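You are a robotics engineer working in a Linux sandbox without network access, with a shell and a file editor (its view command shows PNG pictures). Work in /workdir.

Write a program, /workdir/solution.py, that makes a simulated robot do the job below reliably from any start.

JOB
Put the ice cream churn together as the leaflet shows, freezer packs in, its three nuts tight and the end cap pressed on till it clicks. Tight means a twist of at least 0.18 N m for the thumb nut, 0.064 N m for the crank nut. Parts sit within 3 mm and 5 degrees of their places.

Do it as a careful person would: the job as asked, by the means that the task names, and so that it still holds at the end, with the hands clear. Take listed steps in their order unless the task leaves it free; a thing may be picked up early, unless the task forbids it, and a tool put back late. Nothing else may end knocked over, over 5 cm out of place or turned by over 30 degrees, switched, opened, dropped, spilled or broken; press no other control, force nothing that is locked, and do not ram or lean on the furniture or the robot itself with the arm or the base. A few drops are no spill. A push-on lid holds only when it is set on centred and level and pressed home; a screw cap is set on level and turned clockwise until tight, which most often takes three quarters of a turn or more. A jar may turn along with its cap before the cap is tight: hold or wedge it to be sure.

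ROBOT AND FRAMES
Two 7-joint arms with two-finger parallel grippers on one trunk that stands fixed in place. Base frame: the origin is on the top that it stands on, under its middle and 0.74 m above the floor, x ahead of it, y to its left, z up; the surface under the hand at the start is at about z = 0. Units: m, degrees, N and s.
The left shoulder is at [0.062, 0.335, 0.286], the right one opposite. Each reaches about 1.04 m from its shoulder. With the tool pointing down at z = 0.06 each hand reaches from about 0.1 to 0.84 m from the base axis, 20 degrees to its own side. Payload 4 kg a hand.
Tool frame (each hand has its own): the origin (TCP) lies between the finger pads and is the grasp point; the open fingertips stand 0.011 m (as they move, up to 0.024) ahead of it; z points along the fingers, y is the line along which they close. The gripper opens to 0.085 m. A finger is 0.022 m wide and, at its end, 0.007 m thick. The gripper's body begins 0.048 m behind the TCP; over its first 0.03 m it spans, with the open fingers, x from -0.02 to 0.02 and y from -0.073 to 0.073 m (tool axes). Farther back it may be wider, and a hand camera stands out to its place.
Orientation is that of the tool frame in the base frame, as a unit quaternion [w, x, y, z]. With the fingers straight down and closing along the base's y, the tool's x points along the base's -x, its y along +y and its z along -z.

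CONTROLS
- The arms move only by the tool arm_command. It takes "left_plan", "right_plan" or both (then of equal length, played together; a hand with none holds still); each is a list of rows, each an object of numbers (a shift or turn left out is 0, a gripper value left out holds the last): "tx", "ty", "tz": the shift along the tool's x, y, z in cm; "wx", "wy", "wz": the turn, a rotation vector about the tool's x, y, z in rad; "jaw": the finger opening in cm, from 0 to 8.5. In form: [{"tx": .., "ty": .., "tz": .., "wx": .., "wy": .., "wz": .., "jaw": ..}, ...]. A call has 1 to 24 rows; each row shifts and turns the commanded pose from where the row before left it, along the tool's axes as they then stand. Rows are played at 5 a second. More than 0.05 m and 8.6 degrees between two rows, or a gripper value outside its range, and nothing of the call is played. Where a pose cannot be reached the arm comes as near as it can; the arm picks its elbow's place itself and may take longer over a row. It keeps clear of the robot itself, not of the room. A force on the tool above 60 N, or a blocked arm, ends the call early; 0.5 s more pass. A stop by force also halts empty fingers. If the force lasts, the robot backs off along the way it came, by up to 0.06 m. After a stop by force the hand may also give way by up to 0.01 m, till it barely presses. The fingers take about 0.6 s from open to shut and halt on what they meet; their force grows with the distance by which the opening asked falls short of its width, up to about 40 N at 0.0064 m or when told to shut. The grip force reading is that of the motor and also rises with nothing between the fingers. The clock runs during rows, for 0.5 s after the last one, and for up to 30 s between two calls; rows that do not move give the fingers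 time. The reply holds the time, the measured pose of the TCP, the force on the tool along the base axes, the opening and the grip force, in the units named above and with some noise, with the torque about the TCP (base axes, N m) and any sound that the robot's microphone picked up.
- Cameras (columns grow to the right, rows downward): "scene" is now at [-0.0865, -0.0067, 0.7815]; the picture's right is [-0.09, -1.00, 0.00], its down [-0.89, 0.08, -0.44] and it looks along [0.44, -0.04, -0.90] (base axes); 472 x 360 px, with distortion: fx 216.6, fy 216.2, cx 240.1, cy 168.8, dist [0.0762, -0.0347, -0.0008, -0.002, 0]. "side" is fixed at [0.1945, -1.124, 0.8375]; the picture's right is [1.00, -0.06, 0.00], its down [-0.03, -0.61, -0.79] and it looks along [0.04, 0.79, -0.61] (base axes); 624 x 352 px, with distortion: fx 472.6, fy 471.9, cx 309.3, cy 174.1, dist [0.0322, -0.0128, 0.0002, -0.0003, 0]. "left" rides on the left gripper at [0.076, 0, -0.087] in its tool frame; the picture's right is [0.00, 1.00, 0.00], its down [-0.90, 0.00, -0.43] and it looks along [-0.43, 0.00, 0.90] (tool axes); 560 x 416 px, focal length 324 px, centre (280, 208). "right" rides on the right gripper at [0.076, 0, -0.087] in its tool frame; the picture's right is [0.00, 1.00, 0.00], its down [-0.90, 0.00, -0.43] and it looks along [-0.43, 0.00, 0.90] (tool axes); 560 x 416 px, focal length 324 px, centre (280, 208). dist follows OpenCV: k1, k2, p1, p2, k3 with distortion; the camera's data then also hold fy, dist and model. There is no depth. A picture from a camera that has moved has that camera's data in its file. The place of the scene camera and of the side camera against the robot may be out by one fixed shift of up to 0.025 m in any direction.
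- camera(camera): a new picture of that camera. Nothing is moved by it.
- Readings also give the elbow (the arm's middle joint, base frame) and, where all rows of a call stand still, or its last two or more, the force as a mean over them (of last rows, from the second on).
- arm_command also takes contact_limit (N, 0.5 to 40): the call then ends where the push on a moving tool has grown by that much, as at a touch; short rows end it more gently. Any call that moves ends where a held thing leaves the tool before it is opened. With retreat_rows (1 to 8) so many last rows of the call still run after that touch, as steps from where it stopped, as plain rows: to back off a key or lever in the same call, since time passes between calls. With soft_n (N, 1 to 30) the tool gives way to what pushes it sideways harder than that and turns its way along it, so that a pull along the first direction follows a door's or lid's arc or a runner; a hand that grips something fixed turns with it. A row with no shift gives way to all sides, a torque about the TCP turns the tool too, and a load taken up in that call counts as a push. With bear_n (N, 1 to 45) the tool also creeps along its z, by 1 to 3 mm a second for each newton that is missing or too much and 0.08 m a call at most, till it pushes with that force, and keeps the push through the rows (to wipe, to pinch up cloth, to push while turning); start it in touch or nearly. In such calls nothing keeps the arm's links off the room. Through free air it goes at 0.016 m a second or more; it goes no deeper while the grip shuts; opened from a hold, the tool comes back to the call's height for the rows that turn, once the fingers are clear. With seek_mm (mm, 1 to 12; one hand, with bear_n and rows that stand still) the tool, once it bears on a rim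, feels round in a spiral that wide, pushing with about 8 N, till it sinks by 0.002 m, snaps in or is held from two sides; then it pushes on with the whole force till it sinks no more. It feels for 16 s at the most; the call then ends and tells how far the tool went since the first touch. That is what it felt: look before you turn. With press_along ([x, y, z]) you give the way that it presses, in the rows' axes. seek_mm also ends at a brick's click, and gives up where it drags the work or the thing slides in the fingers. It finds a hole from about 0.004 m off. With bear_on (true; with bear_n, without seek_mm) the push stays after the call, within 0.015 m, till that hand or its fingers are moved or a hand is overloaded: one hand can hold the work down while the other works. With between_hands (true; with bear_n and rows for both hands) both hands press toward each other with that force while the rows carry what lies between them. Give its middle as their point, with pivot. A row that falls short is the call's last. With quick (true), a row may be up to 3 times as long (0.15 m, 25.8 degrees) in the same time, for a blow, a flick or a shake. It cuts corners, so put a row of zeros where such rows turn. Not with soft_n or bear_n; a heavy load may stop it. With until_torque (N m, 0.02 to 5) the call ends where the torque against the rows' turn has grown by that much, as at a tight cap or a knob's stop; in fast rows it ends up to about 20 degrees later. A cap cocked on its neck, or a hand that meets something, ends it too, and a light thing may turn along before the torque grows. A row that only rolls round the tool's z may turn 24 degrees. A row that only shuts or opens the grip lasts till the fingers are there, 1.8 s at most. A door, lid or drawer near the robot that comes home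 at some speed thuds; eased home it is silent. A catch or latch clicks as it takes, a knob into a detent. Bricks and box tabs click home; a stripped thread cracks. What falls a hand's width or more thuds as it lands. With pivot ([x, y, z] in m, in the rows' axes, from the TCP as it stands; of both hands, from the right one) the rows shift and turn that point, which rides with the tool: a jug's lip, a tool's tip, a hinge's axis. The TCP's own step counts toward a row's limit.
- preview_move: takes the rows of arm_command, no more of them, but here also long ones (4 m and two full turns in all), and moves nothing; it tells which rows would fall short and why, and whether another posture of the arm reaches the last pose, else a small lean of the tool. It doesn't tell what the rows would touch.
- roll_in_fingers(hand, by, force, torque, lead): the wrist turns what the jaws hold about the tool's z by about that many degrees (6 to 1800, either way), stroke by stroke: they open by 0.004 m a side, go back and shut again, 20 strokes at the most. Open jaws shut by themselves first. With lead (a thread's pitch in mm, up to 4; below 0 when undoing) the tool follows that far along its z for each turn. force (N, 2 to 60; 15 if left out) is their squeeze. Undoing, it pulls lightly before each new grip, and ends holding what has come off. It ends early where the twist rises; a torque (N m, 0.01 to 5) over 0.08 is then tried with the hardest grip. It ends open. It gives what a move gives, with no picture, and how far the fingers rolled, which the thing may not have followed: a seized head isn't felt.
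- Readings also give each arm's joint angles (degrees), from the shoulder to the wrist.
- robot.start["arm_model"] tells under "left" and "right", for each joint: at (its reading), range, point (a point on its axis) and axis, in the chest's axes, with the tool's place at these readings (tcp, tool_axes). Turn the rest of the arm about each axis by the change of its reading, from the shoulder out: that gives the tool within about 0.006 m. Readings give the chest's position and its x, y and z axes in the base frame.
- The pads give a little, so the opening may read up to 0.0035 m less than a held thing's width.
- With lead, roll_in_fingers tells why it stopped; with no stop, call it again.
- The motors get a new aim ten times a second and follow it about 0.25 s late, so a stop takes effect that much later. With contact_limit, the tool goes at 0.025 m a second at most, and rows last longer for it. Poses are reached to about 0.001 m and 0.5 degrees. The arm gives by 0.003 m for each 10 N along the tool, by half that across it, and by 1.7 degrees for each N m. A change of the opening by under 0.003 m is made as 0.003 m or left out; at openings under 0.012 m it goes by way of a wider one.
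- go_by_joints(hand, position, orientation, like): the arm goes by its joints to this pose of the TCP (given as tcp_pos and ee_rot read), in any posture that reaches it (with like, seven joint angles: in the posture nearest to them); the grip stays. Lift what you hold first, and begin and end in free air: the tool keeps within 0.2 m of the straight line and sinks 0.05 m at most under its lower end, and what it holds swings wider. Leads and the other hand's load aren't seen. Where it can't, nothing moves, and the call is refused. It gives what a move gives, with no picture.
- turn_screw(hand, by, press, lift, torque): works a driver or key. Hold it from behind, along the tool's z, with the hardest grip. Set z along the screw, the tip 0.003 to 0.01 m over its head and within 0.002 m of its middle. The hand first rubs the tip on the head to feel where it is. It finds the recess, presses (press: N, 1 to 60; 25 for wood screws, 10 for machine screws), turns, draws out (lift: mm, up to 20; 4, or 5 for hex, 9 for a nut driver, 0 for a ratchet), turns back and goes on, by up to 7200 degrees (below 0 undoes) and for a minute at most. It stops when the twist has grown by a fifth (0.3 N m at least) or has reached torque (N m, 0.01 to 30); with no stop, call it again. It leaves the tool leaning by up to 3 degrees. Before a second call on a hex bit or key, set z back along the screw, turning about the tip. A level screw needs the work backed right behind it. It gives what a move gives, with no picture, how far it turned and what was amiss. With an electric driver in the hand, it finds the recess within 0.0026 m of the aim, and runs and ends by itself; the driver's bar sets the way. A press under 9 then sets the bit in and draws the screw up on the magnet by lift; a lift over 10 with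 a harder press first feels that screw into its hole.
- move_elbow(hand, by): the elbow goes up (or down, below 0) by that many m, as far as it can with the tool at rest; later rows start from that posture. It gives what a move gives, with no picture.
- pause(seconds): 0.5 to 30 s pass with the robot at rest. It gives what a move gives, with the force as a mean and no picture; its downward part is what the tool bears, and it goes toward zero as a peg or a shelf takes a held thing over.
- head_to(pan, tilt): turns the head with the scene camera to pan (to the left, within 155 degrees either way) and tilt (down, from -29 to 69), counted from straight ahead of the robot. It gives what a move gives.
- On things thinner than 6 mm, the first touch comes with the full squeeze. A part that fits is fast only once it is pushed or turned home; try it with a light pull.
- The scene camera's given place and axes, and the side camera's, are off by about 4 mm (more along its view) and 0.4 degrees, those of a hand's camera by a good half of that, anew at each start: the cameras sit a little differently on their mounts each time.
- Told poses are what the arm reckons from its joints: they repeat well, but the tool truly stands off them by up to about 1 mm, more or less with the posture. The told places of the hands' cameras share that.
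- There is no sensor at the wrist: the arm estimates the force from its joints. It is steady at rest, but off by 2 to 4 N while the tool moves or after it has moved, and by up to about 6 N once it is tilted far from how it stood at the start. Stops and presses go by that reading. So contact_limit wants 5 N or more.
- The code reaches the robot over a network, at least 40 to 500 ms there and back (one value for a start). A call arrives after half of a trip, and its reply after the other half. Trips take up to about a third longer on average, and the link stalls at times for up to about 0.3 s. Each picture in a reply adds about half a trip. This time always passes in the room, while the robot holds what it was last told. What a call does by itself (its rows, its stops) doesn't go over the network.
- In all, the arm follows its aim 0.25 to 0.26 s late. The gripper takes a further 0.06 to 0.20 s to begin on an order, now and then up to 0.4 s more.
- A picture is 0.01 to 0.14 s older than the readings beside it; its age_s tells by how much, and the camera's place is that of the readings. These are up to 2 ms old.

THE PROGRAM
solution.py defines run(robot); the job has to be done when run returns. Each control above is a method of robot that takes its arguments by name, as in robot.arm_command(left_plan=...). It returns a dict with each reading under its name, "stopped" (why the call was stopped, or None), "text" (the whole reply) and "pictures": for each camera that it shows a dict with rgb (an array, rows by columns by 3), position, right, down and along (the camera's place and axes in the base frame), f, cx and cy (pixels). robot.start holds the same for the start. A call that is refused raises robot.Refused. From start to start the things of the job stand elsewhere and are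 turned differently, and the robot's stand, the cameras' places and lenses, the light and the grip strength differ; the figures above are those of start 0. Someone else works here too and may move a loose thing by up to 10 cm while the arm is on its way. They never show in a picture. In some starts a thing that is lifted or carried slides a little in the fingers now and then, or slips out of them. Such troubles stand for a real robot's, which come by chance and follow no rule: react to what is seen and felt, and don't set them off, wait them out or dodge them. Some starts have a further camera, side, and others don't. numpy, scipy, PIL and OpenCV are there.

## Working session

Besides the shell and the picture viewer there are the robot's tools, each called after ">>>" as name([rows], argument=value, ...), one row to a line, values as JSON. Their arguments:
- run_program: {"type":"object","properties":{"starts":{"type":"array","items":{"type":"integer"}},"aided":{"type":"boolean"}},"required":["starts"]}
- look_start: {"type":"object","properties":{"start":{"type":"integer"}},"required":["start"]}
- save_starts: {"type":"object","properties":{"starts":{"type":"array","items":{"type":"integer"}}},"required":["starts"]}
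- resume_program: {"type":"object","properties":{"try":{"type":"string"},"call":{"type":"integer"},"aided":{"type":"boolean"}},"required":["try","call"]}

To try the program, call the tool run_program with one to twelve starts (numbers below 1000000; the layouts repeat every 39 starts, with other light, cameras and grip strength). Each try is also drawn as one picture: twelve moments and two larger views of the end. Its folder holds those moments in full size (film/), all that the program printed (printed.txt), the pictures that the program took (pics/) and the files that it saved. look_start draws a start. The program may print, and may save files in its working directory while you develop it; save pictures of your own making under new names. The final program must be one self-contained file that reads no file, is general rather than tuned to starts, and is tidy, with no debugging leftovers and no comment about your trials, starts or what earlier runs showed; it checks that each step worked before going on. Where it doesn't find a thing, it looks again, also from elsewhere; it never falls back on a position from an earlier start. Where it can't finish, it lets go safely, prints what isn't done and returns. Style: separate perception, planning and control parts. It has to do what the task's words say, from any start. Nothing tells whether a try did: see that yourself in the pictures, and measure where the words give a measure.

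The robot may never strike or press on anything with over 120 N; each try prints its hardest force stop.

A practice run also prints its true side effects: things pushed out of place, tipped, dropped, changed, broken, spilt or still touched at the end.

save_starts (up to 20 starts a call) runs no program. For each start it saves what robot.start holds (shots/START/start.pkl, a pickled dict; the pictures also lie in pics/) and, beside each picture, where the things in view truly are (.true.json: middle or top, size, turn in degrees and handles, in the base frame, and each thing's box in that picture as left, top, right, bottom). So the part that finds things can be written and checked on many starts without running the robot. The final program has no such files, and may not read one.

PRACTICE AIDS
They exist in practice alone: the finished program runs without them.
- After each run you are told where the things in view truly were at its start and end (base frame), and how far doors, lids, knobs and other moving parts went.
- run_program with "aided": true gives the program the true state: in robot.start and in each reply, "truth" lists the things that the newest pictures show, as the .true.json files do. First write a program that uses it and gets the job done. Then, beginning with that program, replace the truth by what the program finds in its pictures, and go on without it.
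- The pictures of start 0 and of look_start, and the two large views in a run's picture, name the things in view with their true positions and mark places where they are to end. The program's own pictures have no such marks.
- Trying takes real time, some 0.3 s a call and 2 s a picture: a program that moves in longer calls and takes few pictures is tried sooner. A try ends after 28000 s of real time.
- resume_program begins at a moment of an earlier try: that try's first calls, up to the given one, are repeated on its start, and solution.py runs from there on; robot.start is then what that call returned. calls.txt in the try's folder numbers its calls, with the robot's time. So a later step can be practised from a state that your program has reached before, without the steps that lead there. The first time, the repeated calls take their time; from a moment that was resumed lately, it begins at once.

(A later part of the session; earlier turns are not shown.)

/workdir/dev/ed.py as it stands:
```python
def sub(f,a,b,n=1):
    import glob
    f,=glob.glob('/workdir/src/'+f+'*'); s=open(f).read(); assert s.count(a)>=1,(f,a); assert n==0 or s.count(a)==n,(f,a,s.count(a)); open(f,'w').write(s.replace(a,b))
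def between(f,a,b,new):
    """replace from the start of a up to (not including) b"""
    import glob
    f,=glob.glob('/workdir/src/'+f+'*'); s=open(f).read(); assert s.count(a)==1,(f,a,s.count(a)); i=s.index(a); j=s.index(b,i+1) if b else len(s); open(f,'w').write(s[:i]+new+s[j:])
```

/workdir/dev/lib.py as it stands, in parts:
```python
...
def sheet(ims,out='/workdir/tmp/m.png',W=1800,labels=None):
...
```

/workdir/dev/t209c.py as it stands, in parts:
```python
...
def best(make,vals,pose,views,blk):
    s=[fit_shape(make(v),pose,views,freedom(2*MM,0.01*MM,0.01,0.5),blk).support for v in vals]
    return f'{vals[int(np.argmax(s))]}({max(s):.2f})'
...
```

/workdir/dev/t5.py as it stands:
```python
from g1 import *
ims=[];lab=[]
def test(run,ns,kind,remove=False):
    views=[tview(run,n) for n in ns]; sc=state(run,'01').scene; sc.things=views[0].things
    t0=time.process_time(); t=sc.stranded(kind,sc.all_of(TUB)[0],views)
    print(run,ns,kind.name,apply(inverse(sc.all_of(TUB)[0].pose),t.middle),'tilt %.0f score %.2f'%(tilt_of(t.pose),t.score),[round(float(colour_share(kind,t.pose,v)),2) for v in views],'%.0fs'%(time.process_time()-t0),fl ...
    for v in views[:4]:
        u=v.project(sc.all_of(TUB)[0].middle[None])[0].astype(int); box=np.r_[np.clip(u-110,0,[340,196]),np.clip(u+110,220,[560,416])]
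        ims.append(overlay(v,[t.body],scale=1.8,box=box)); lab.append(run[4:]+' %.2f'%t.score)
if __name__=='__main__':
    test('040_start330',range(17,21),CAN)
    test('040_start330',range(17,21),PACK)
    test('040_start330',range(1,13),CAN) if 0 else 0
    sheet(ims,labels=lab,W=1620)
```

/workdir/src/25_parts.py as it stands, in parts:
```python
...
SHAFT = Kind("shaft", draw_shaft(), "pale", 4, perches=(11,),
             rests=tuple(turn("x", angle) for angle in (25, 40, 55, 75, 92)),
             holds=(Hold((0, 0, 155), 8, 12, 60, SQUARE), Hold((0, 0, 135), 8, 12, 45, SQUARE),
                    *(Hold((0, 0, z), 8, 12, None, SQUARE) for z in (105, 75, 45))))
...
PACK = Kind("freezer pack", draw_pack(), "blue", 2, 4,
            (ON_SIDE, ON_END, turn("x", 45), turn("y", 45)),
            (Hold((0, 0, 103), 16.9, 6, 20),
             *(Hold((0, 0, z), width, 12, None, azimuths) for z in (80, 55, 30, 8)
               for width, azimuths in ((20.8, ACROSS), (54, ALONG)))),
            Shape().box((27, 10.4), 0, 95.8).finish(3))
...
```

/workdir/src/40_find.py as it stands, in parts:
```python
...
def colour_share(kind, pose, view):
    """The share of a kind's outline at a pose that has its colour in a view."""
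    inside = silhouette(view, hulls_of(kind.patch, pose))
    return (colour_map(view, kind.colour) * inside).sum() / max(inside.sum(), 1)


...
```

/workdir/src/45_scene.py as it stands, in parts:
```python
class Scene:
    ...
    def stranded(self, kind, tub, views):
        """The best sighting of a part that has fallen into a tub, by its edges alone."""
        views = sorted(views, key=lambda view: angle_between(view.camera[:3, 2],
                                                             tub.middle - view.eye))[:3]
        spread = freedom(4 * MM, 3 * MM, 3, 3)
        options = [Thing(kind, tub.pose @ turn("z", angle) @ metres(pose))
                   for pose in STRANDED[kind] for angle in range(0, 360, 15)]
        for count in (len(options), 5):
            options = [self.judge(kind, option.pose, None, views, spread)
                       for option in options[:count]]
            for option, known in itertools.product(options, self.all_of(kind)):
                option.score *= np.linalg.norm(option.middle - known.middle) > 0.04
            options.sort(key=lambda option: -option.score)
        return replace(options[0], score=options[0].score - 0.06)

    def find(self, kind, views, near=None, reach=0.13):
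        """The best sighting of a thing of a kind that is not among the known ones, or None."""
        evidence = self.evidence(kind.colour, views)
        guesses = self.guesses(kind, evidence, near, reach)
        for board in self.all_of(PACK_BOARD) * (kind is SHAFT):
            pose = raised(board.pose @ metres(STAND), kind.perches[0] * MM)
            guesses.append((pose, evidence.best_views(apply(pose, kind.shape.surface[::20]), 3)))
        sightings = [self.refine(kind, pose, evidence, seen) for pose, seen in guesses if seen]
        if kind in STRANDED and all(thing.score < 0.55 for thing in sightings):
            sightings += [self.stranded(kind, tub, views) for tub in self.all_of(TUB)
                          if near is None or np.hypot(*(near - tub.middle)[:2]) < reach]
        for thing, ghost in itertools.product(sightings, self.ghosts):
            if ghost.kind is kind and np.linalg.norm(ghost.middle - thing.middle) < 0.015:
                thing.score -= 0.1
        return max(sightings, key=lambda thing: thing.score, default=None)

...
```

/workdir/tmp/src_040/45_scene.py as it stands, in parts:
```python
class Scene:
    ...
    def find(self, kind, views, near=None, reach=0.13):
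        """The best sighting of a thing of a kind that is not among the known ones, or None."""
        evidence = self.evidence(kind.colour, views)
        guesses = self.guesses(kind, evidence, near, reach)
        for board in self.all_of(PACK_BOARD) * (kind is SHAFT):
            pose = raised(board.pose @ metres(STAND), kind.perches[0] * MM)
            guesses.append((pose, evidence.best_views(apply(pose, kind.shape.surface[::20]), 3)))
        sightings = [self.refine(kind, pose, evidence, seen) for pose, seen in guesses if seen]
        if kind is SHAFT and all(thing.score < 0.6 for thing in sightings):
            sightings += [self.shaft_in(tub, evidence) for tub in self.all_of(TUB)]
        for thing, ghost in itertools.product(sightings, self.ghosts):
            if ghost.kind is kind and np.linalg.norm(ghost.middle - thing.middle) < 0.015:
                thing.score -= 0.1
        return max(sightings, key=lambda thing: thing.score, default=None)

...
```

```bash
cd /workdir; sed -n 120,265p src/40_find.py; cat src/75_worker.py
```

```text
class Evidence:
    """Where a colour shows in some views, within the table and beside known bodies."""

    def __init__(self, colour, views, hulls, grid, table):
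        self.views = list(views)
        self.open = {view: (grid.show(view, table) > silhouette(view, hulls + view.robot, 2))
                     .astype(np.float32) for view in views}
        self.colour = {view: colour_map(view, colour) * self.open[view] for view in views}

    def share(self, grid):
        """For each cell, the share of the views that show the colour there."""
        seen = sum(grid.sample(view, self.open[view]) for view in self.views)
        return sum(grid.sample(view, self.colour[view]) for view in self.views) / (seen + 0.3)

    def best_views(self, points, count):
        """The nearest views among those that show most of the points."""
        def merit(view):
            pixels = view.project(points)
            column, row = pixels[view.frames(pixels)].astype(int).T
            distance = np.linalg.norm(points.mean(0) - view.eye)
            return self.open[view][row, column].sum() / len(points) / distance
        merits = {view: merit(view) for view in self.views}
        ranked = sorted(self.views, key=merits.get, reverse=True)
        return [view for view in ranked[:count] if merits[view] > 0.15 * merits[ranked[0]]]

    def match(self, patch, pose, views):
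        """How well a patch is filled with the colour, less how much spills round it."""
        totals = np.zeros((2, 2))
        for view in views:
            inside = silhouette(view, hulls_of(patch, pose))
            near, far = (cv2.dilate(inside, np.ones((n, n), np.uint8)) for n in (3, 9))
            for total, mask in zip(totals, (inside > 0, far > near)):
                seen = max(self.open[view][mask].sum(), 0.5 * mask.sum())
                total += self.colour[view][mask].sum(), seen
        filled, spilt = totals[:, 0] / (totals[:, 1] + 15)
        return filled - spilt


def colour_share(kind, pose, view):
    """The share of a kind's outline at a pose that has its colour in a view."""
    inside = silhouette(view, hulls_of(kind.patch, pose))
    return (colour_map(view, kind.colour) * inside).sum() / max(inside.sum(), 1)


def wrong_end(kind, pose, views):
    """A penalty if a part with one closed end does not show its dark hole as its pose says."""
    disc = np.array([(x, y, 0) for x in range(-5, 6) for y in range(-5, 6) if x * x + y * y < 28])
    misfits = []
    for view in views if kind in (CAP, CRANK_NUT) else []:
        facing = unit(view.eye - pose[:3, 3]) @ pose[:3, 2]
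        pixels = view.project(apply(pose, disc * MM + (facing > 0) * kind.shape.high[2] * UP))
        if abs(facing) > 0.35 and gap(view.camera, pose) < 0.35 and view.frames(pixels).all():
            light = cv2.remap(view.rgb, np.float32([pixels]), None, cv2.INTER_LINEAR).mean(2) + 4
            evenness = np.divide(*np.percentile(light, [10, 80]))
            misfits.append(ramp(evenness, 0.6, 0.4 if facing > 0 else 0.8))
    return 0.15 * sum(misfits) / max(len(misfits), 1)


def doubt(kind, pose, views):
    """What speaks against a pose; a collar neck up also shows all lines of an upright one."""
    neck_up = kind in (THUMB_NUT, BUSHING) and tilt_of(pose) > 120
    return (-0.02 if neck_up else 0.02 * tilt_of(pose) / 90) + wrong_end(kind, pose, views)


@dataclass(eq=False)
class Thing:
    kind: Kind
    pose: np.ndarray
    score: float = 0.0

    @property
    def body(self):
        return self.kind.shape, self.pose

    @property
    def middle(self):
        return apply(self.pose, self.kind.shape.middle)


@lru_cache(maxsize=None)
def attitudes(kind):
    """The rotations in which a kind is looked for."""
    step = 15 if kind.shape.radius < 0.08 else 6
    found = []
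    for rest in kind.rests:
        period = 360 if abs(rest[2, 2]) < 0.999 else 360 // kind.turns if kind.turns else 1
        found += [turn("z", yaw) @ rest for yaw in range(0, period, step if kind.turns else 20)]
    return found


def leaning_shafts():
    """Poses of a shaft with its foot on the socket, in the can or beside it, against a rim."""
    for foot, height, rim, offsets in ((0, 25, 37, (0,)), (28, 16, 37, range(120, 241, 30)),
                                       (62, FLOOR, 79, range(-75, 76, 25))):
        for offset in offsets:
            start = foot * heading_vector(offset) + height * UP
            axis = np.array([rim, 0, 128]) - start
            yield shift(*start) @ turn("z", bearing(axis)) @ turn("y", angle_between(axis, UP))


# How a part may stand that has fallen into the tub, but for a turn about the tub's axis (mm).
STRANDED = {
    SHAFT: list(leaning_shafts()),
    CAN: [shift(out, 0, FLOOR + lift) @ turn("y", -lean)
          for out, lift, lean in ((3, 3, 4), (14, 11.5, 15), (24, 11.5, 15), (30, 23, 0))],
    PACK: [shift(62.5, 0, 55 + height) @ turn("x", lean) @ shift(z=-55) @ turn("z", 90)
           for height, lean in ((FLOOR, 0), (35, 0), (26, 15), (26, -15), (20, 28), (20, -28))],
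}


def lowest(shape, pose):
    return apply(pose, shape.corners)[:, 2].min()


def set_on(shape, pose, level):
    return raised(pose, level - lowest(shape, pose))


def centred(shape, attitude, point):
    """The pose of a shape in an attitude with its middle at a point."""
    return shift(*point - apply(attitude, shape.middle)) @ attitude


def guess_poses(kind, evidence, spot, level):
    """Poses near a spot, best first, in which the kind's outline covers the most of its colour."""
    patch = kind.patch
    slack = 0.01 + 0.8 * np.linalg.norm((patch.high - patch.low)[:2]) / 2
    cell = np.clip(patch.radius / 25, 0.8 * MM, 4 * MM)
    views = evidence.best_views(spot + 0.5 * np.r_[np.eye(3), -np.eye(3)] * slack, 3)
    if not views:
        return []
    stamp = Grid(spot, 1.2 * patch.radius, cell)
    window = Grid(spot, 1.2 * patch.radius + slack, cell)
    fields = [window.sample(view, evidence.colour[view] - 0.4 * evidence.open[view])
              for view in views]
    guesses = []
    for attitude in attitudes(kind):
        pose = set_on(kind.shape, centred(patch, attitude, spot), level)
        hulls = hulls_of(patch, pose)
        votes = sum(cv2.matchTemplate(values, stamp.shadow(hulls, view.eye).astype(np.float32),
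                                      cv2.TM_CCORR) for view, values in zip(views, fields))
        offset = window.peak(votes) - stamp.corner
        guesses.append((votes.max(), shift(*offset) @ pose))
    return [pose for _, pose in sorted(guesses, key=lambda guess: -guess[0])]


# ======================================================================================
# Control: looking, travelling, gripping and putting down
# ======================================================================================

# Where a hand's camera stands for a survey: x, y toward the arm's own side, and the pitch.
STATIONS = ((0.23, 0.10, 15), (0.42, 0.10, 20), (0.44, 0.33, 20), (0.28, 0.30, 5),
            (0.37, 0.53, 18), (0.17, 0.55, 8))
FURTHER_STATIONS = ((0.15, 0.02, 12), (0.33, -0.02, 15), (0.50, 0.22, 15), (0.33, 0.20, 5),
                    (0.47, 0.48, 15), (0.27, 0.46, 0), (0.28, 0.68, 15), (0.08, 0.60, 5))


class Worker:
    """Both arms at the table, with what they know of it."""

    def __init__(self, robot):
        self.arms = [Arm(robot, side) for side in ("left", "right")]
        self.scene = Scene()
        self.planner = Planner(self.scene, self.arms)
        self.other = self.planner.other

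    def look(self, arm):
        view = arm.look()
        view.tint = arm.camera.tint
        view.robot = [*MAST, *arm.hulls()[:2], *self.other(arm).hulls(),
                      *hulls_of(*gripper_bodies(view)[0])]
        if arm.load:
            view.robot += hulls_of(arm.load.thing.kind.shape, view.tool @ arm.load.in_hand)
        return view

    def cross(self, arm, target, least, most=Router.TOP):
        """Rise and swing over a target; returns False if that has to be planned anew."""
        route = self.planner.route(arm, target, least, most)
        if route is None:
            raise Trouble(f"the {arm.side} arm has no free way")
        start, stops = route
        rise = (arm.kinematics.forward(start)[2] - arm.kinematics.forward(arm.joints)[2])[2, 3]
        if rise > 0.002:
            arm.glide(top := raised(arm.pose, rise))
            if gap(arm.pose, top) > 0.01:
                return self.cross(arm, target, 0, 0)
        try:
            for planned, joints in zip([start, *stops], stops):
                if abs(arm.joints - planned).max() > 25:
                    return False
                arm.swing_to(joints)
        except Refusal:
            return False
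        return True

    def travel(self, arm, target):
        """Bring the tool to a pose in free air, over whatever is in the way."""
        if not any(self.cross(arm, target, least) for least in (0, 0.03, 0, 0)):
            raise Trouble(f"the {arm.side} arm finds no way")
        if gap(target, arm.pose) > 0.003:
            arm.glide(target)
        if gap(target, arm.pose) > 0.01:
            raise Trouble(f"the {arm.side} arm fell short")

    def park(self, arm):
        if gap(arm.pose, arm.parking) > 0.03:
            self.travel(arm, arm.parking)

    def view_from(self, arm, x, y, pitch, height=0.46):
        """A picture with the hand's camera over a point, or None if it cannot get there."""
        axes = pointing(bearing(np.array([x, y]) - arm.kinematics.shoulder[:2]), pitch)
        target = shift(*([x, y, height] - apply(axes, arm.camera.mount[:3, 3]))) @ axes
        if self.planner.route(arm, target) is None:
            return None
        self.travel(arm, target)
        if arm.opening < 0.08 and not arm.load:
            arm.set_jaw(0.085)
        return self.look(arm)

    def survey(self, stations):
        """Pictures of the whole table from above, taken by one hand after the other."""
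        views = []
        for arm in self.arms:
            self.park(self.other(arm))
            own = [view for x, y, pitch in stations[::arm.sign]
                   if (view := self.view_from(arm, x, y * arm.sign, pitch))]
            if arm.camera.tint is None:
                arm.camera.tint = table_tint(own)
            for view in own:
                view.tint = arm.camera.tint
            views += own
        return views

    def overlook(self, arm, point):
        """Pictures of the surroundings of a point, from above and from several sides."""
        views = []
        for angle in range(0, 360, 90):
            x, y, _ = point + 0.09 * heading_vector(angle)
            if view := self.view_from(arm, x, y, 18, 0.42):
                views.append(view)
        return views

    def take_stock(self):
        """Find the table and all things on it."""
        views = self.survey(STATIONS)
        self.scene.outline_table(views)
        self.scene.stock(views)
        if any(len(self.scene.all_of(kind)) < kind.count for kind in SEARCH_ORDER):
            self.scene.stock(views + self.survey(FURTHER_STATIONS))

    def search(self, kind, arm=None, near=None):
        """Look for a missing thing: round a point if one is given, and then everywhere."""
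        if arm and (views := self.overlook(arm, near)):
            thing = self.scene.find(kind, views, near, 0.25)
            if thing and thing.score >= Scene.SURE:
                return self.scene.admit(thing)
        views = []
        for stations, least in ((STATIONS, 0.6), (FURTHER_STATIONS, Scene.LIKELY)):
            views += self.survey(stations)
            thing = self.scene.find(kind, views)
            if thing and thing.score >= least:
                return self.scene.admit(thing)
        raise Trouble(f"the {kind.name} is nowhere to be seen")

    def side_view(self, arm, thing):
        """A picture of a thing from another direction than the hand now sees it."""
        space = self.planner.space(arm, posture=self.other(arm).joints)
        start = arm.pose
        for angle, axis in itertools.product((25, -25, 15, -15), "xy"):
            pivot = make_pose(start[:3, :3], thing.middle)
            pose = pivot @ turn(axis, angle) @ inverse(pivot) @ raised(start, 0.03)
            path = [arm.kinematics.solve(blend(start, pose, share)) for share in (0.3, 0.6, 1)]
            if all(joints is not None for joints in path) and space.passable(
                    arm.kinematics, path, arm.opening, None, 0.012):
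                arm.glide(pose)
                view = self.look(arm)
                arm.glide(start)
                return [view]
        return []

    def give_up_for_lost(self, arm, thing):
        """Forget where a thing was seen, so that an arm looks for it afresh."""
        self.scene.things.remove(thing)
        self.scene.ghosts.append(thing)
        arm.lost = thing

    def inspect(self, arm, thing):
        """Measure a thing from close by; one that is not there counts as lost."""
        views, before = [self.look(arm)], thing.pose
        seen = self.scene.update(thing, views)
        plain = tilt_of(thing.pose) < 1 and self.scene.is_level(
            thing.middle, np.hypot(*thing.kind.shape.high[:2]) + 0.004)
        steady = gap(before, thing.pose) < 1.5 * MM
        if not seen or not (plain or steady) or self.scene.in_rack(thing):
            views += self.side_view(arm, thing)
            thing.pose = before if tilt_of(before) > 10 else thing.pose
            seen = self.scene.update(thing, views)
        if not seen:
            self.give_up_for_lost(arm, thing)
            raise Trouble(f"the {thing.kind.name} is not where it was")

    def approach(self, things, seat):
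        """Bring a hand over one of some things and check it from there; returns the transfer."""
        steady = 0
        for attempt in range(6):
            transfer = self.planner.transfer(things, seat)
            if transfer is None:
                doubtful = min(things, key=lambda thing: thing.score)
                self.give_up_for_lost(self.arms[int(doubtful.middle[1] < 0)], doubtful)
                raise Trouble(f"the {seat.kind.name} cannot be gripped where it lies")
            pick, arm, things = transfer.pick, transfer.pick.arm, [transfer.thing]
            step = step_of(inverse(arm.pose) @ pick.standoff)
            if attempt and np.linalg.norm(step[:3]) < 0.02 and np.linalg.norm(step[3:]) < 0.6:
                return transfer
            self.park(self.other(arm))
            if abs(arm.opening - pick.opening) > 0.02:
                arm.set_jaw(max(pick.opening, 0.018))
            with self.on_trial(arm, pick.tool):
                self.travel(arm, pick.standoff)
            if steady == 2:
                return transfer
            before = transfer.thing.middle
            self.inspect(arm, transfer.thing)
            steady = (steady + 1) * (np.linalg.norm(transfer.thing.middle - before) < 3 * MM)
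        raise Trouble(f"the {seat.kind.name} is hard to make out")

    @contextmanager
    def on_trial(self, arm, tool):
        """A pose of the tool that leads to trouble is avoided afterwards."""
        try:
            yield
        except Trouble:
            if not arm.lost:
                self.planner.avoid(arm, tool)
            raise

    def close_on(self, pick):
        """Move in from the standoff and shut the fingers; backs out if the part is not met."""
        arm = pick.arm
        arm.glide(pick.standoff, jaw=pick.opening)
        if not arm.feel(pick.tool @ shift(z=-0.015)):
            arm.feel(pick.tool, 0.003)
        if gap(arm.pose, pick.tool) < 2.5 * MM:
            arm.set_jaw(0)
            if abs(arm.opening / MM + 0.4 - pick.hold.width) < 2.5:
                return
            arm.set_jaw(pick.opening)
        arm.glide(pick.standoff)
        raise Trouble(f"the {arm.side} hand missed its grip")

    def grip(self, thing, pick):
        """Take a thing into a hand; a missed one may have been moved and is looked at anew."""
        arm = pick.arm
        try:
            with self.on_trial(arm, pick.tool):
                self.close_on(pick)
        except Trouble:
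            self.inspect(arm, thing)
            raise
        in_hand = inverse(arm.pose) @ pick.part
        off_centre = apply(in_hand, np.array(pick.hold.point) * MM)[1]
        arm.load = Load(thing, pick.hold, shift(y=-off_centre) @ in_hand)
        self.scene.things.remove(thing)

    def check_load(self, arm, view):
        """Measure how a part sits in the hand; one that has swung far needs a new plan."""
        load = arm.load
        near = [thing.body for thing in self.scene.things if gap(thing.pose, view.tool) < 0.3]
        believed = view.tool @ load.in_hand
        fit = fit_in_hand(load.thing.kind, load.hold, believed, view, near)
        load.in_hand = inverse(view.tool) @ fit.pose
        if tilt_of(inverse(believed) @ fit.pose) > 20:
            raise Trouble(f"the {load.thing.kind.name} sits askew in the hand")
        return fit

    def let_go(self, arm, pose):
        """Open the fingers on a part that is then at a pose."""
        load, arm.load = arm.load, None
        load.thing.pose = pose
        self.scene.things.append(load.thing)
        arm.set_jaw((load.hold.width + 7) * MM)

    def put_down(self, arm, goal):
        """Set the part in a hand down on the table."""
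        arm.load.balks += 1
        with self.on_trial(arm, goal @ inverse(arm.load.in_hand)):
            self.travel(arm, raised(goal, 0.04) @ inverse(arm.load.in_hand))
        self.check_load(arm, self.look(arm))
        tool = goal @ inverse(arm.load.in_hand)
        if not arm.feel(raised(tool, 0.008)):
            arm.feel(raised(tool, -4 * MM), 0.002)
        if arm.pose[2, 3] - tool[2, 3] > 5 * MM:
            self.planner.avoid(arm, tool)
            raise Trouble("something is in the way on the table")
        shape = arm.load.thing.kind.shape
        top = apply(goal, shape.corners)[:, 2].max()
        self.let_go(arm, self.scene.settle(shape, goal))
        rise = self.planner.headroom(arm, top + 0.045 - arm.pose[2, 3])
        arm.glide(raised(arm.pose, max(rise, 0.05)))

    def put_below(self, arm):
        """Lower the part in a hand till it rests and back out; it may tip, so it counts as lost."""
        self.planner.avoid(arm, arm.pose)
        arm.feel(raised(arm.pose, -lowest(arm.load.thing.kind.shape, arm.part) - 3 * MM), 0.003)
        self.let_go(arm, arm.part)
        arm.lost = self.scene.things.pop()
        arm.feel(arm.pose @ shift(z=-STANDOFF))

    def push(self, transfer):
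        """Slide a thing along the table with shut fingers; returns it as it is found afterwards."""
        thing, pick, arm = transfer.thing, transfer.pick, transfer.pick.arm
        arm.glide(pick.standoff, jaw=0)
        if arm.feel(pick.tool, 0.003) or arm.feel(transfer.goal @ inverse(pick.in_hand), 0.003):
            self.planner.avoid(arm, pick.tool)
        arm.glide(blend(arm.pose, pick.tool, 0.3))
        arm.feel(arm.pose @ shift(z=-STANDOFF))
        self.scene.things.remove(thing)
        return self.search(thing.kind, arm, transfer.goal[:3, 3])

    def fetch(self, things, seat):
        """Take one of some things so that it can go to a seat; returns the arm and the goal."""
        for _ in range(5):
            transfer = self.approach(things, seat)
            if transfer.pick.hold is None:
                things = [self.push(transfer)]
                continue
            self.grip(transfer.thing, transfer.pick)
            if transfer.goals.final:
                return transfer.pick.arm, transfer.goal
            self.put_down(transfer.pick.arm, transfer.goal)
            things = [transfer.thing]
        raise Trouble(f"the {seat.kind.name} could not be stood up")

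    def recover(self):
        """After trouble: put down what is held, and look for what was lost."""
        for arm in self.arms:
            if arm.load:
                goal = self.planner.spot_for_load(arm) if arm.load.balks < 3 else None
                if goal is None or self.planner.route(arm, arm.parking) is None:
                    self.put_below(arm)
                else:
                    self.put_down(arm, goal)
            if arm.lost:
                lost, arm.lost = arm.lost, None
                arm.feel(raised(arm.pose, self.planner.headroom(arm, 0.08)))
                self.search(lost.kind, arm, lost.middle * [1, 1, 0])
```

```bash
cd /workdir; cat src/80_job.py; cat dev/g1.py; cat build.sh; ls dev
```

```text
# ======================================================================================
# The job
# ======================================================================================

# The leaflet's steps in their order.
SEATS = (Seat(CAN, TUB, shift(z=FLOOR), 9, 140),
         Seat(SHAFT, CAN, shift(z=5), 13, 135),
         *(Seat(PADDLE, SHAFT, shift(z=z), 180 - z, 205 - z, SQUARE, drop=93 - z, aside=35)
           for z in (18, 46, 74)),
         Seat(LID, CAN, shift(z=112), 67, 95, aside=55),
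         *(Seat(PACK, TUB, sleeve @ shift(z=FLOOR), 23, 160, ACROSS) for sleeve in SLEEVES),
         Seat(BRIDGE, TUB, shift(z=149.5), 47, 80, ALONG),
         *(Seat(THUMB_NUT, TUB, stud @ shift(z=157.3), 10.7, 50, twist=0.22) for stud in STUDS),
         Seat(BUSHING, BRIDGE, shift(z=-0.3), 48, 75, aside=20),
         Seat(CRANK, SHAFT, HUB, 30, 60, SQUARE, aside=20),
         Seat(GRIP, CRANK, CRANK_PIN @ shift(z=7.7), 56, 80, aside=20),
         Seat(CRANK_NUT, CRANK, shift(z=17.5), 12.5, 63, twist=0.09),
         Seat(CAP, CRANK, CRANK_PIN @ shift(z=54), 10, 45))

# How far the things that carry others can stand off their places: slide, lift, lean and spin.
PLAY = {TUB: (3 * MM, 0.01 * MM, 0.01, 2), CAN: (1.5 * MM, 0.01 * MM, 0.01, 0.01),
        SHAFT: (1.5 * MM, 0.01 * MM, 0.01, 5), BRIDGE: (1.5 * MM, 0.01 * MM, 0.01, 2),
        CRANK: (1.2 * MM, 0.3 * MM, 1, 5)}


class Job(Worker):
    """The assembly of the churn."""

    def __init__(self, robot):
        super().__init__(robot)
        self.churn = []

    def built(self, kind):
        return next(thing for thing in self.churn if thing.kind is kind)

    def loose(self, kind):
        return [thing for thing in self.scene.all_of(kind) if thing not in self.churn]

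    def prepared(self, seat):
        """A seat bound to its carrier, with the arms and the turns that can serve it."""
        seat = replace(seat, parent=self.built(seat.carrier))
        if seat.kind is SHAFT:
            costs = self.planner.crank_costs(seat.pose @ metres(HUB), seat.yaws)
            seat.yaws = tuple(min(costs, key=costs.get) + yaw for yaw in SQUARE)
        if seat.kind is CRANK:
            costs = self.planner.crank_costs(seat.pose, seat.yaws)
            seat.yaws = tuple(yaw for yaw in costs if costs[yaw] <= min(costs.values()) + 3)
        if seat.kind is CRANK_NUT:
            holds = [self.planner.steadying(arm, seat.parent.pose) for arm in self.arms]
            best = cheapest(holds)
            seat.arms = tuple(arm for arm, hold in zip(self.arms, holds)
                              if hold and hold.cost < best.cost + 4)
        seat.arms = self.planner.finishers(seat)
        if not seat.arms:
            raise Trouble(f"the place of the {seat.kind.name} is out of reach")
        return seat

    def move_with(self, thing, pose):
        """Give a part of the churn a new pose; all that rides on it moves along."""
        motion = pose @ np.linalg.inv(thing.pose)
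        riders = [part for part, seat in zip(self.churn[1:], SEATS)
                  if thing.kind is TUB or seat.carrier is thing.kind is CRANK]
        for part in [thing, *riders]:
            part.pose = motion @ part.pose

    def foreground(self, arm, view):
        """What may hide the churn in a view of a hand: its load and the other hand."""
        other = self.other(arm)
        bodies = [(gripper_shape(round(2 * other.opening / MM)), other.pose)]
        if arm.load:
            bodies.append((arm.load.thing.kind.shape, view.tool @ arm.load.in_hand))
        return bodies

    def refit(self, arm, view, thing, spread, pose=None):
        """Fit a part of the churn to a view of a hand, starting from its own or a given pose."""
        blockers = [part.body for part in self.churn if part is not thing]
        return fit_shape(thing.kind.shape, thing.pose if pose is None else pose, [view], spread,
                         blockers + self.foreground(arm, view))

    def track(self, arm, view, thing):
        """Measure a part of the churn; returns whether it was seen. The crank may have swung."""
        spread = freedom(*PLAY[thing.kind])
        spread[:3, 3:] = np.cross(spread[3:, 3:].T, thing.middle - thing.pose[:3, 3]).T
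        fit = self.refit(arm, view, thing, spread)
        if thing.kind is CRANK and fit.support < 0.55:
            fit = clearest(self.refit(arm, view, thing, spread, thing.pose @ turn("z", yaw))
                           for yaw in range(0, 360, 10))
        seen = fit.support > 0.55 and fit.count > 25
        if seen:
            self.move_with(thing, fit.pose)
        return seen

    def track_whole(self, arm, view):
        """Measure the churn as one body that may have been dragged; returns whether it was seen."""
        tub, whole = self.churn[0], Group([thing.body for thing in self.churn])
        fit = clearest(fit_shape(whole, shift(x, y) @ tub.pose, [view], 2 * freedom(*PLAY[TUB]),
                                 self.foreground(arm, view))
                       for x, y in itertools.product(np.linspace(-0.024, 0.024, 5), repeat=2))
        seen = fit.support > 0.45 and fit.count > 50
        if seen:
            self.move_with(tub, fit.pose)
        return seen

    def track_churn(self, arm, view):
        """Measure the tub and the parts that carry others; returns those that were seen."""
        tub, *carriers = [thing for thing in self.churn if thing.kind in PLAY]
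        seen = [tub] * (self.track(arm, view, tub) or self.track_whole(arm, view))
        return seen + [thing for thing in carriers if self.track(arm, view, thing)]

    def find_tub_again(self, arm):
        """The tub has been moved: look for it from above."""
        tub = self.churn[0]
        views = self.overlook(arm, tub.pose[:3, 3])
        known, self.scene.things = self.scene.things, [
            thing for thing in self.scene.things if thing not in self.churn]
        found = self.scene.find(TUB, views, tub.middle, 0.25)
        self.scene.things = known
        if found and found.score > Scene.SURE:
            flip = 180 * (found.pose[:3, 0] @ tub.pose[:3, 0] < 0)
            self.move_with(tub, found.pose @ turn("z", flip))

    def hover(self, arm, seat, goal):
        """Bring the part in a hand over its seat, and measure both from there."""
        tool = raised(seat.nearest(goal), seat.goals.rise) @ inverse(arm.load.in_hand)
        spot = shift(*-seat.aside * MM * unit(tool[:3, 0] * [1, 1, 0])) @ tool
        if arm.kinematics.solve(spot) is None or self.planner.route(arm, spot) is None:
            spot = tool
        with self.on_trial(arm, raised(tool, -seat.goals.rise)):
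            self.travel(arm, spot)
        view = self.look(arm)
        self.check_load(arm, view)
        return bool({self.churn[0], seat.parent} & set(self.track_churn(arm, view)))

    @staticmethod
    def over_seat(arm, seat, height):
        """The pose of the tool that holds its part at a height over the place of release."""
        return raised(seat.nearest(arm.part), height) @ inverse(arm.load.in_hand)

    @staticmethod
    def shortfall(arm, seat):
        return arm.part[2, 3] - seat.nearest(arm.part)[2, 3]

    def lower(self, arm, seat):
        """Lower the part in a hand till it touches; returns whether it got to where it should."""
        entry = (seat.entry - seat.drop) * MM
        stages = [(entry + 0.012, 0.005), (entry + 0.003, 0.003),
                  (min(entry, 0.012) - 0.004, 0.004), (0 if seat.drop else -0.009, 0.002)]
        touched = any(arm.feel(self.over_seat(arm, seat, height), pace) for height, pace in stages
                      if height < self.shortfall(arm, seat))
        if seat.twist:
            return touched and self.shortfall(arm, seat) < 10 * MM
        beside = self.shortfall(arm, seat) < -7 * MM and not seat.drop
        return arm.heard_click or self.shortfall(arm, seat) < 2.5 * MM and not beside

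    def insert(self, arm, seat, goal):
        """Bring the part in a hand into its seat; one that catches is measured anew and felt in."""
        for seek in (0, 0, 2) if seat.twist else (0, 3, 6):
            if not self.hover(arm, seat, goal):
                self.find_tub_again(arm)
                continue
            goal = seat.nearest(arm.part)
            arm.glide(self.over_seat(arm, seat, seat.goals.rise))
            if self.lower(arm, seat):
                return
            short = self.shortfall(arm, seat)
            if seat.kind is CRANK and 0 < short < 0.014:
                arm.rock(9)
            elif seek and short > 0:
                arm.press(9, seek_mm=seek)
            if self.shortfall(arm, seat) < short - 0.5 * MM and self.lower(arm, seat):
                return
            arm.feel(raised(arm.pose, seat.goals.rise - self.shortfall(arm, seat)))
        raise Trouble(f"the {seat.kind.name} does not go into its place")

    def measure(self, arm, seat, thing, lift):
        """Fit a part that has been let go at its seat, or within about lift of its height."""
        view = self.look(arm)
        self.track_churn(arm, view)
        spread = freedom(1.5 * MM, lift, 2, 2 if thing.kind.turns else 0.01)
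        fit = self.refit(arm, view, thing, spread, seat.place(thing.pose))
        absent = seat.fastened and colour_share(thing.kind, fit.pose, view) < 0.15
        return replace(fit, support=0) if absent or seat.height(fit.pose) < -5 * MM else fit

    def has_dropped_in(self, arm, seat):
        """Whether a part that has just slipped out of a hand has fallen into its seat."""
        thing = arm.lost
        if np.linalg.norm((thing.pose - seat.pose)[:2, 3]) > 0.008:
            return False
        arm.feel(raised(arm.pose, max(0.05 - seat.height(thing.pose), 0.02)))
        arm.set_jaw(0.05)
        fit = self.measure(arm, seat, thing, 4 * MM)
        if fit.support < 0.58 or seat.height(fit.pose) > (9.5 if seat.fastened else 3.5) * MM:
            return False
        thing.pose, arm.lost = fit.pose, None
        self.scene.things.append(thing)
        return True

    @staticmethod
    def plumb(arm, point):
        """The hand's pose made upright and brought to a point."""
        return make_pose((levelled(arm.pose @ OVER) @ OVER)[:3, :3], point)

    def recentre(self, arm, seat, nut, height):
        """Set the open fingers round a nut again, which may have dragged the tub along."""
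        hold = nut.kind.holds[0]
        if arm.opening < hold.width * MM:
            self.scene.things.remove(nut)
            arm.lost = nut
            if not self.has_dropped_in(arm, seat):
                raise Trouble(f"the {nut.kind.name} has fallen off")
        elif not self.track_whole(arm, self.look(arm)):
            return
        nut.pose = raised(seat.pose, height)
        tool = self.plumb(arm, nut.pose[:3, 3] + grasp_pose(hold, 0, 0)[2, 3] * UP)
        if arm.pose[2, 3] > tool[2, 3] + 0.015:
            arm.glide(raised(tool, 0.025), jaw=(hold.width + 12) * MM)
        arm.feel(tool)

    def screw(self, arm, seat, nut):
        """Turn a nut down its thread till it is tight; one that jams is backed off."""
        start, turned, jams = seat.height(nut.pose), 0, 0
        for _ in range(12):
            rolled, tight = arm.roll(540, seat.twist)
            turned += rolled
            down = turned / 360 * THREAD > 0.8 * THREAD_LENGTH
            jams = (jams + 1) * (tight and not down)
            if jams == 2:
                turned, jams = max(turned + arm.roll(-400, 2 * seat.twist)[0], 0), 0
            self.recentre(arm, seat, nut, max(start - turned / 360 * THREAD, 0) * (not down))
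            if tight and down:
                arm.roll(60, 1.35 * seat.twist)
                return
        raise Failure(f"the {nut.kind.name} does not get tight")

    @contextmanager
    def crank_held(self, arm):
        """The crank would turn along with its nut, so the other hand forks its grip."""
        for attempt in range(3):
            hold = self.planner.steadying(arm, self.built(CRANK).pose)
            if hold is None:
                raise Trouble("the crank cannot be held")
            try:
                with self.on_trial(hold.arm, hold.tool):
                    hold.arm.set_jaw(hold.opening)
                    self.travel(hold.arm, hold.standoff)
                    self.close_on(hold)
                break
            except Trouble:
                if attempt == 2:
                    raise
        hold.arm.set_jaw(hold.arm.opening + 3.2 * MM)
        try:
            yield
        finally:
            hold.arm.set_jaw(hold.opening)
            hold.arm.glide(hold.standoff)

    def start_thread(self, arm, seat):
        """Make the nut in a hand take hold before the fingers first open."""
        before = arm.pose
        arm.twist_on()
        if self.shortfall(arm, seat) > 7 * MM:
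            arm.feel(raised(arm.pose, 0.04))
            raise Trouble(f"the {seat.kind.name} does not take hold")
        self.let_go(arm, arm.part)
        arm.glide(raised(before, arm.pose[2, 3] - before[2, 3]))

    def tighten(self, arm, seat, nut):
        """Make a nut tight that has been set on its thread."""
        if arm.load:
            self.check_load(arm, self.look(arm))
            if max(tilt_of(arm.part), 180 - tilt_of(arm.pose)) > 6:
                arm.feel(raised(arm.pose, 0.04))
                raise Trouble(f"the {nut.kind.name} sits askew")
        with self.crank_held(arm) if seat.kind is CRANK_NUT else nullcontext():
            if arm.load:
                self.start_thread(arm, seat)
            else:
                self.recentre(arm, seat, nut, seat.height(nut.pose))
            try:
                self.screw(arm, seat, nut)
            except Trouble as trouble:
                raise trouble if arm.lost else Failure(trouble)

    def snap_on(self, arm, seat, cap):
        """Press the cap onto its pin till it clicks: in the fingers first, then with their tips."""
        if arm.load:
            if not arm.heard_click:
                arm.press(20)
            self.let_go(arm, seat.pose)
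        for force in (30, 45, 45):
            if arm.heard_click:
                return
            self.scene.things.remove(cap)
            arm.lost = cap
            if not self.has_dropped_in(arm, seat):
                raise Trouble("the end cap has fallen off")
            top = cap.pose[:3, 3] + (cap.kind.shape.high[2] + fingertip(0)) * UP
            arm.glide(self.plumb(arm, top + 0.02 * UP), jaw=0)
            arm.feel(self.plumb(arm, top - 0.008 * UP), 0.002)
            arm.press(force)
            arm.glide(raised(arm.pose, 0.02))
        if not arm.heard_click:
            raise Failure("the end cap does not click")

    def install(self, seat):
        """Fetch a part, fit it, fasten it, draw the hand back and look at the result."""
        if not self.loose(seat.kind):
            self.search(seat.kind)
        arm, goal = self.fetch(self.loose(seat.kind), seat)
        thing, arm.heard_click = arm.load.thing, False
        try:
            self.insert(arm, seat, goal)
        except Trouble:
            if not (arm.lost and self.has_dropped_in(arm, seat)):
                raise
        if seat.twist:
            self.tighten(arm, seat, thing)
        elif seat.kind is CAP:
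            self.snap_on(arm, seat, thing)
        elif arm.load:
            if seat.kind is LID:
                arm.press(20)
            self.let_go(arm, seat.place(arm.part))
        self.churn.append(thing)
        arm.glide(raised(arm.pose, 0.05))
        self.confirm(arm, seat, thing)

    def confirm(self, arm, seat, thing):
        """A part that stands off its seat counts as loose again, one that is not there as lost."""
        fit = self.measure(arm, seat, thing, 3 * MM)
        if fit.count <= 60:
            return
        if fit.support < 0.42 and not seat.drop:
            self.scene.things.remove(thing)
            arm.lost = self.churn.pop()
            raise Trouble(f"the {thing.kind.name} is not in its place")
        if fit.support > 0.65 and not seat.fastened and seat.height(fit.pose) > 4 * MM:
            self.churn.pop().pose = fit.pose
            raise Trouble(f"the {thing.kind.name} is not down in its place")

    def persist(self, action, attempts):
        """Try an action, and after trouble put things in order and try again."""
        for attempt in range(attempts):
            try:
                self.recover()
                return action()
            except Trouble:
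                if attempt == attempts - 1:
                    raise

    def begin(self):
        self.take_stock()
        if not self.scene.all_of(TUB):
            raise Trouble("the tub is nowhere to be seen")
        self.churn = self.scene.all_of(TUB)

    def install_next(self, count):
        """Fit the next part, unless the churn already has count parts."""
        if len(self.churn) < count:
            self.install(self.prepared(SEATS[len(self.churn) - 1]))

    def assemble(self):
        if not self.churn:
            self.persist(self.begin, 2)
        while len(self.churn) <= len(SEATS):
            self.persist(partial(self.install_next, len(self.churn) + 1), 10)

    def withdraw(self):
        """Put down what is held and take both hands away."""
        for arm in self.arms:
            arm.lost = None
        for arm in self.arms:
            self.persist(partial(self.park, arm), 6)


def run(robot):
    job = Job(robot)
    try:
        job.assemble()
    except Exception as trouble:
        undone = [seat.kind.name for seat in SEATS[max(len(job.churn) - 1, 0):]]
        print(f"Stopped, because {trouble}. Not fitted: {', '.join(undone)}.")
    try:
        job.withdraw()
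    except Trouble as trouble:
        print(f"The hands are not clear, because {trouble}.")
from lib import *
import types
K={k.name:k for k in SEARCH_ORDER}
def state(run,name):
    st=pickle.load(open(f'/workdir/runs/{run}/state{name}.pkl','rb'))
    job=Job(types.SimpleNamespace(start=st['start']))
    job.scene.things+=[Thing(K[n],p,s) for n,p,s in st['things']]; job.churn=[job.scene.things[i] for i in st['churn']]
    job.scene.clutter,job.scene.table=st['clutter'],st['table']
    for a,d in zip(job.arms,st['arms']): a.camera.__dict__.update(d['cam']); a.readings=d['readings']
    return job
def teleport(arm,tool,w=None):
    q=arm.kinematics.solve(tool); r=dict(arm.readings); x,y,z,ww=Rotation.from_matrix(tool[:3,:3]).as_quat()
    r[arm.side+'_ee_rot']=[ww,x,y,z]; r[arm.side+'_tcp_pos']=tool[:3,3]; r[arm.side+'_joint angles']=q
    if w is not None: r[arm.side+'_width']=w
    arm.readings=r
if __name__=='__main__':
  for run,nm in (('027_start117','13r'),('027_start145','12r')):
    job=state(run,nm); L,R=job.arms
    print(run,'L',L.joints,L.parking_joints,L.readings['left_elbow'],'\n R',R.joints,R.kinematics.solve(R.pose),R.pose[:3,3],R.readings['right_elbow'], R.kinematics.forward(R.joints)[:2])
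    sp=job.planner.space(R,posture=L.joints); print(sp.hand_room(R.pose,R.opening),sp.arm_room(R.kinematics,R.joints))
#!/bin/bash
cd /workdir; cat src/*.py "$@" > solution.py
ba.py
base0.py
c1.py
c2.py
c3.py
c4.py
c5.py
c6.py
c7.py
d1.py
data.py
e1.py
e2.py
e3.py
e4.py
e5.py
e6.py
ed.py
exp_torque.py
f1.py
f2.py
g1.py
g2.py
g3.py
g4.py
kin0.py
lg.sh
lib.py
m1.py
m2.py
m3.py
m4.py
m5.py
m6.py
mk2.sh
mkscenes.py
mock.py
mont.py
p1.py
padfit.py
pfit.py
restock.py
s1.py
skip.py
sl.py
t1.py
t2.py
t209.py
t209b.py
t209c.py
t240.py
t242.py
t242b.py
t242c.py
t242d.py
t246.py
t277.py
t3.py
t4.py
t5.py
t6.py
t7.py
t8.py
t_sl.py
tb.py
tedge.py
tmp1.py
top.py
trace.py
util1.py
w2.py
w3.py
why.py
x_drop.py
x_elbow.py
x_play.py
x_ref.py
```

```bash
cd /workdir/dev; export OMP_NUM_THREADS=1 OPENBLAS_NUM_THREADS=1
cat > /tmp/e.py <<'E'
from ed import *
sub('45','''        return replace(options[0], score=options[0].score - 0.06)
''','''        best = options[0]
        coloured = max(colour_share(kind, best.pose, view) for view in views) > 0.15
        return replace(best, score=(best.score - 0.06) * (coloured or kind is SHAFT))
''')
sub('45','"""The best sighting of a part that has fallen into a tub, by its edges alone."""','"""The best sighting of a part that has fallen into a tub, mainly by its edges."""')
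sub('45','all(thing.score < 0.55 for thing in sightings)','all(thing.score < 0.6 for thing in sightings)')
E
PYTHONPATH=. python /tmp/e.py
cat > t5b.py <<'E'
from t5 import *
test('040_start330',range(17,21),PACK)
test('038_start241',range(57,61),PACK)
test('038_start237',range(123,127),PACK)
sheet(ims,labels=lab,W=1620)
E
python t5b.py; cat restock.py; ls ../runs | tail -40
```

```text
040_start330 range(17, 21) freezer pack [-0.049  -0.0394  0.066 ] tilt 7 score 0.00 [0.0, 0.0, 0.02, 0.0] 4s
038_start241 range(57, 61) freezer pack [-0.0053  0.0554  0.0905] tilt 4 score 0.00 [0.0, 0.0, 0.0, 0.0] 4s
038_start237 range(123, 127) freezer pack [-0.0436  0.0483  0.0596] tilt 1 score 0.00 [0.0, 0.0, 0.0, 0.0] 4s
from g1 import *
for run in sys.argv[1:]:
    job=state(run,'01'); old=job.scene; views=[]
    for n in range(1,40):
        v=tview(run,n)
        if v.things: break
        v.tint=job.arms[v.side=='right'].camera.tint; views.append(v)
    t0=time.process_time(); sc=Scene(); sc.outline_table(views); sc.stock(views); out=[]
    for t in old.things:
        c=sc.all_of(t.kind)
        if not c: out.append(f'MISSING {t.kind.name}'); continue
        m=min(c,key=lambda o:np.linalg.norm(o.middle-t.middle)); d=np.linalg.norm(m.middle-t.middle)*1000; a=angle_between(m.pose[:3,2],t.pose[:3,2]); y=angle_between(m.pose[:3,0],t.pose[:3,0])*(t.kind.turns==1)
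        if d>1.5 or a>3 or y>3 or abs(m.score-t.score)>0.06: out.append(f'{t.kind.name} d{d:.1f} a{a:.0f} y{y:.0f} {t.score:.2f}->{m.score:.2f}')
    extra=[(k.name,round(f.score,2),sc.in_rack(f)) for k in (THUMB_NUT,CRANK_NUT) if (f:=sc.find(k,views))]
    print(run,len(views),len(sc.things),out,extra,f'{time.process_time()-t0:.0f}s',flush=True)
037_start280
037_start282
037_start288
037_start290
037_start291
037_start297
037_start301
037_start303
037_start306
037_start311
038_start237
038_start241
038_start244
038_start247
038_start255
038_start260
039_start313
039_start314
039_start315
039_start316
039_start317
039_start318
039_start319
039_start320
039_start321
039_start322
039_start323
039_start324
040_start321
040_start325
040_start326
040_start327
040_start328
040_start329
040_start330
040_start331
040_start332
040_start333
040_start334
040_start335
```

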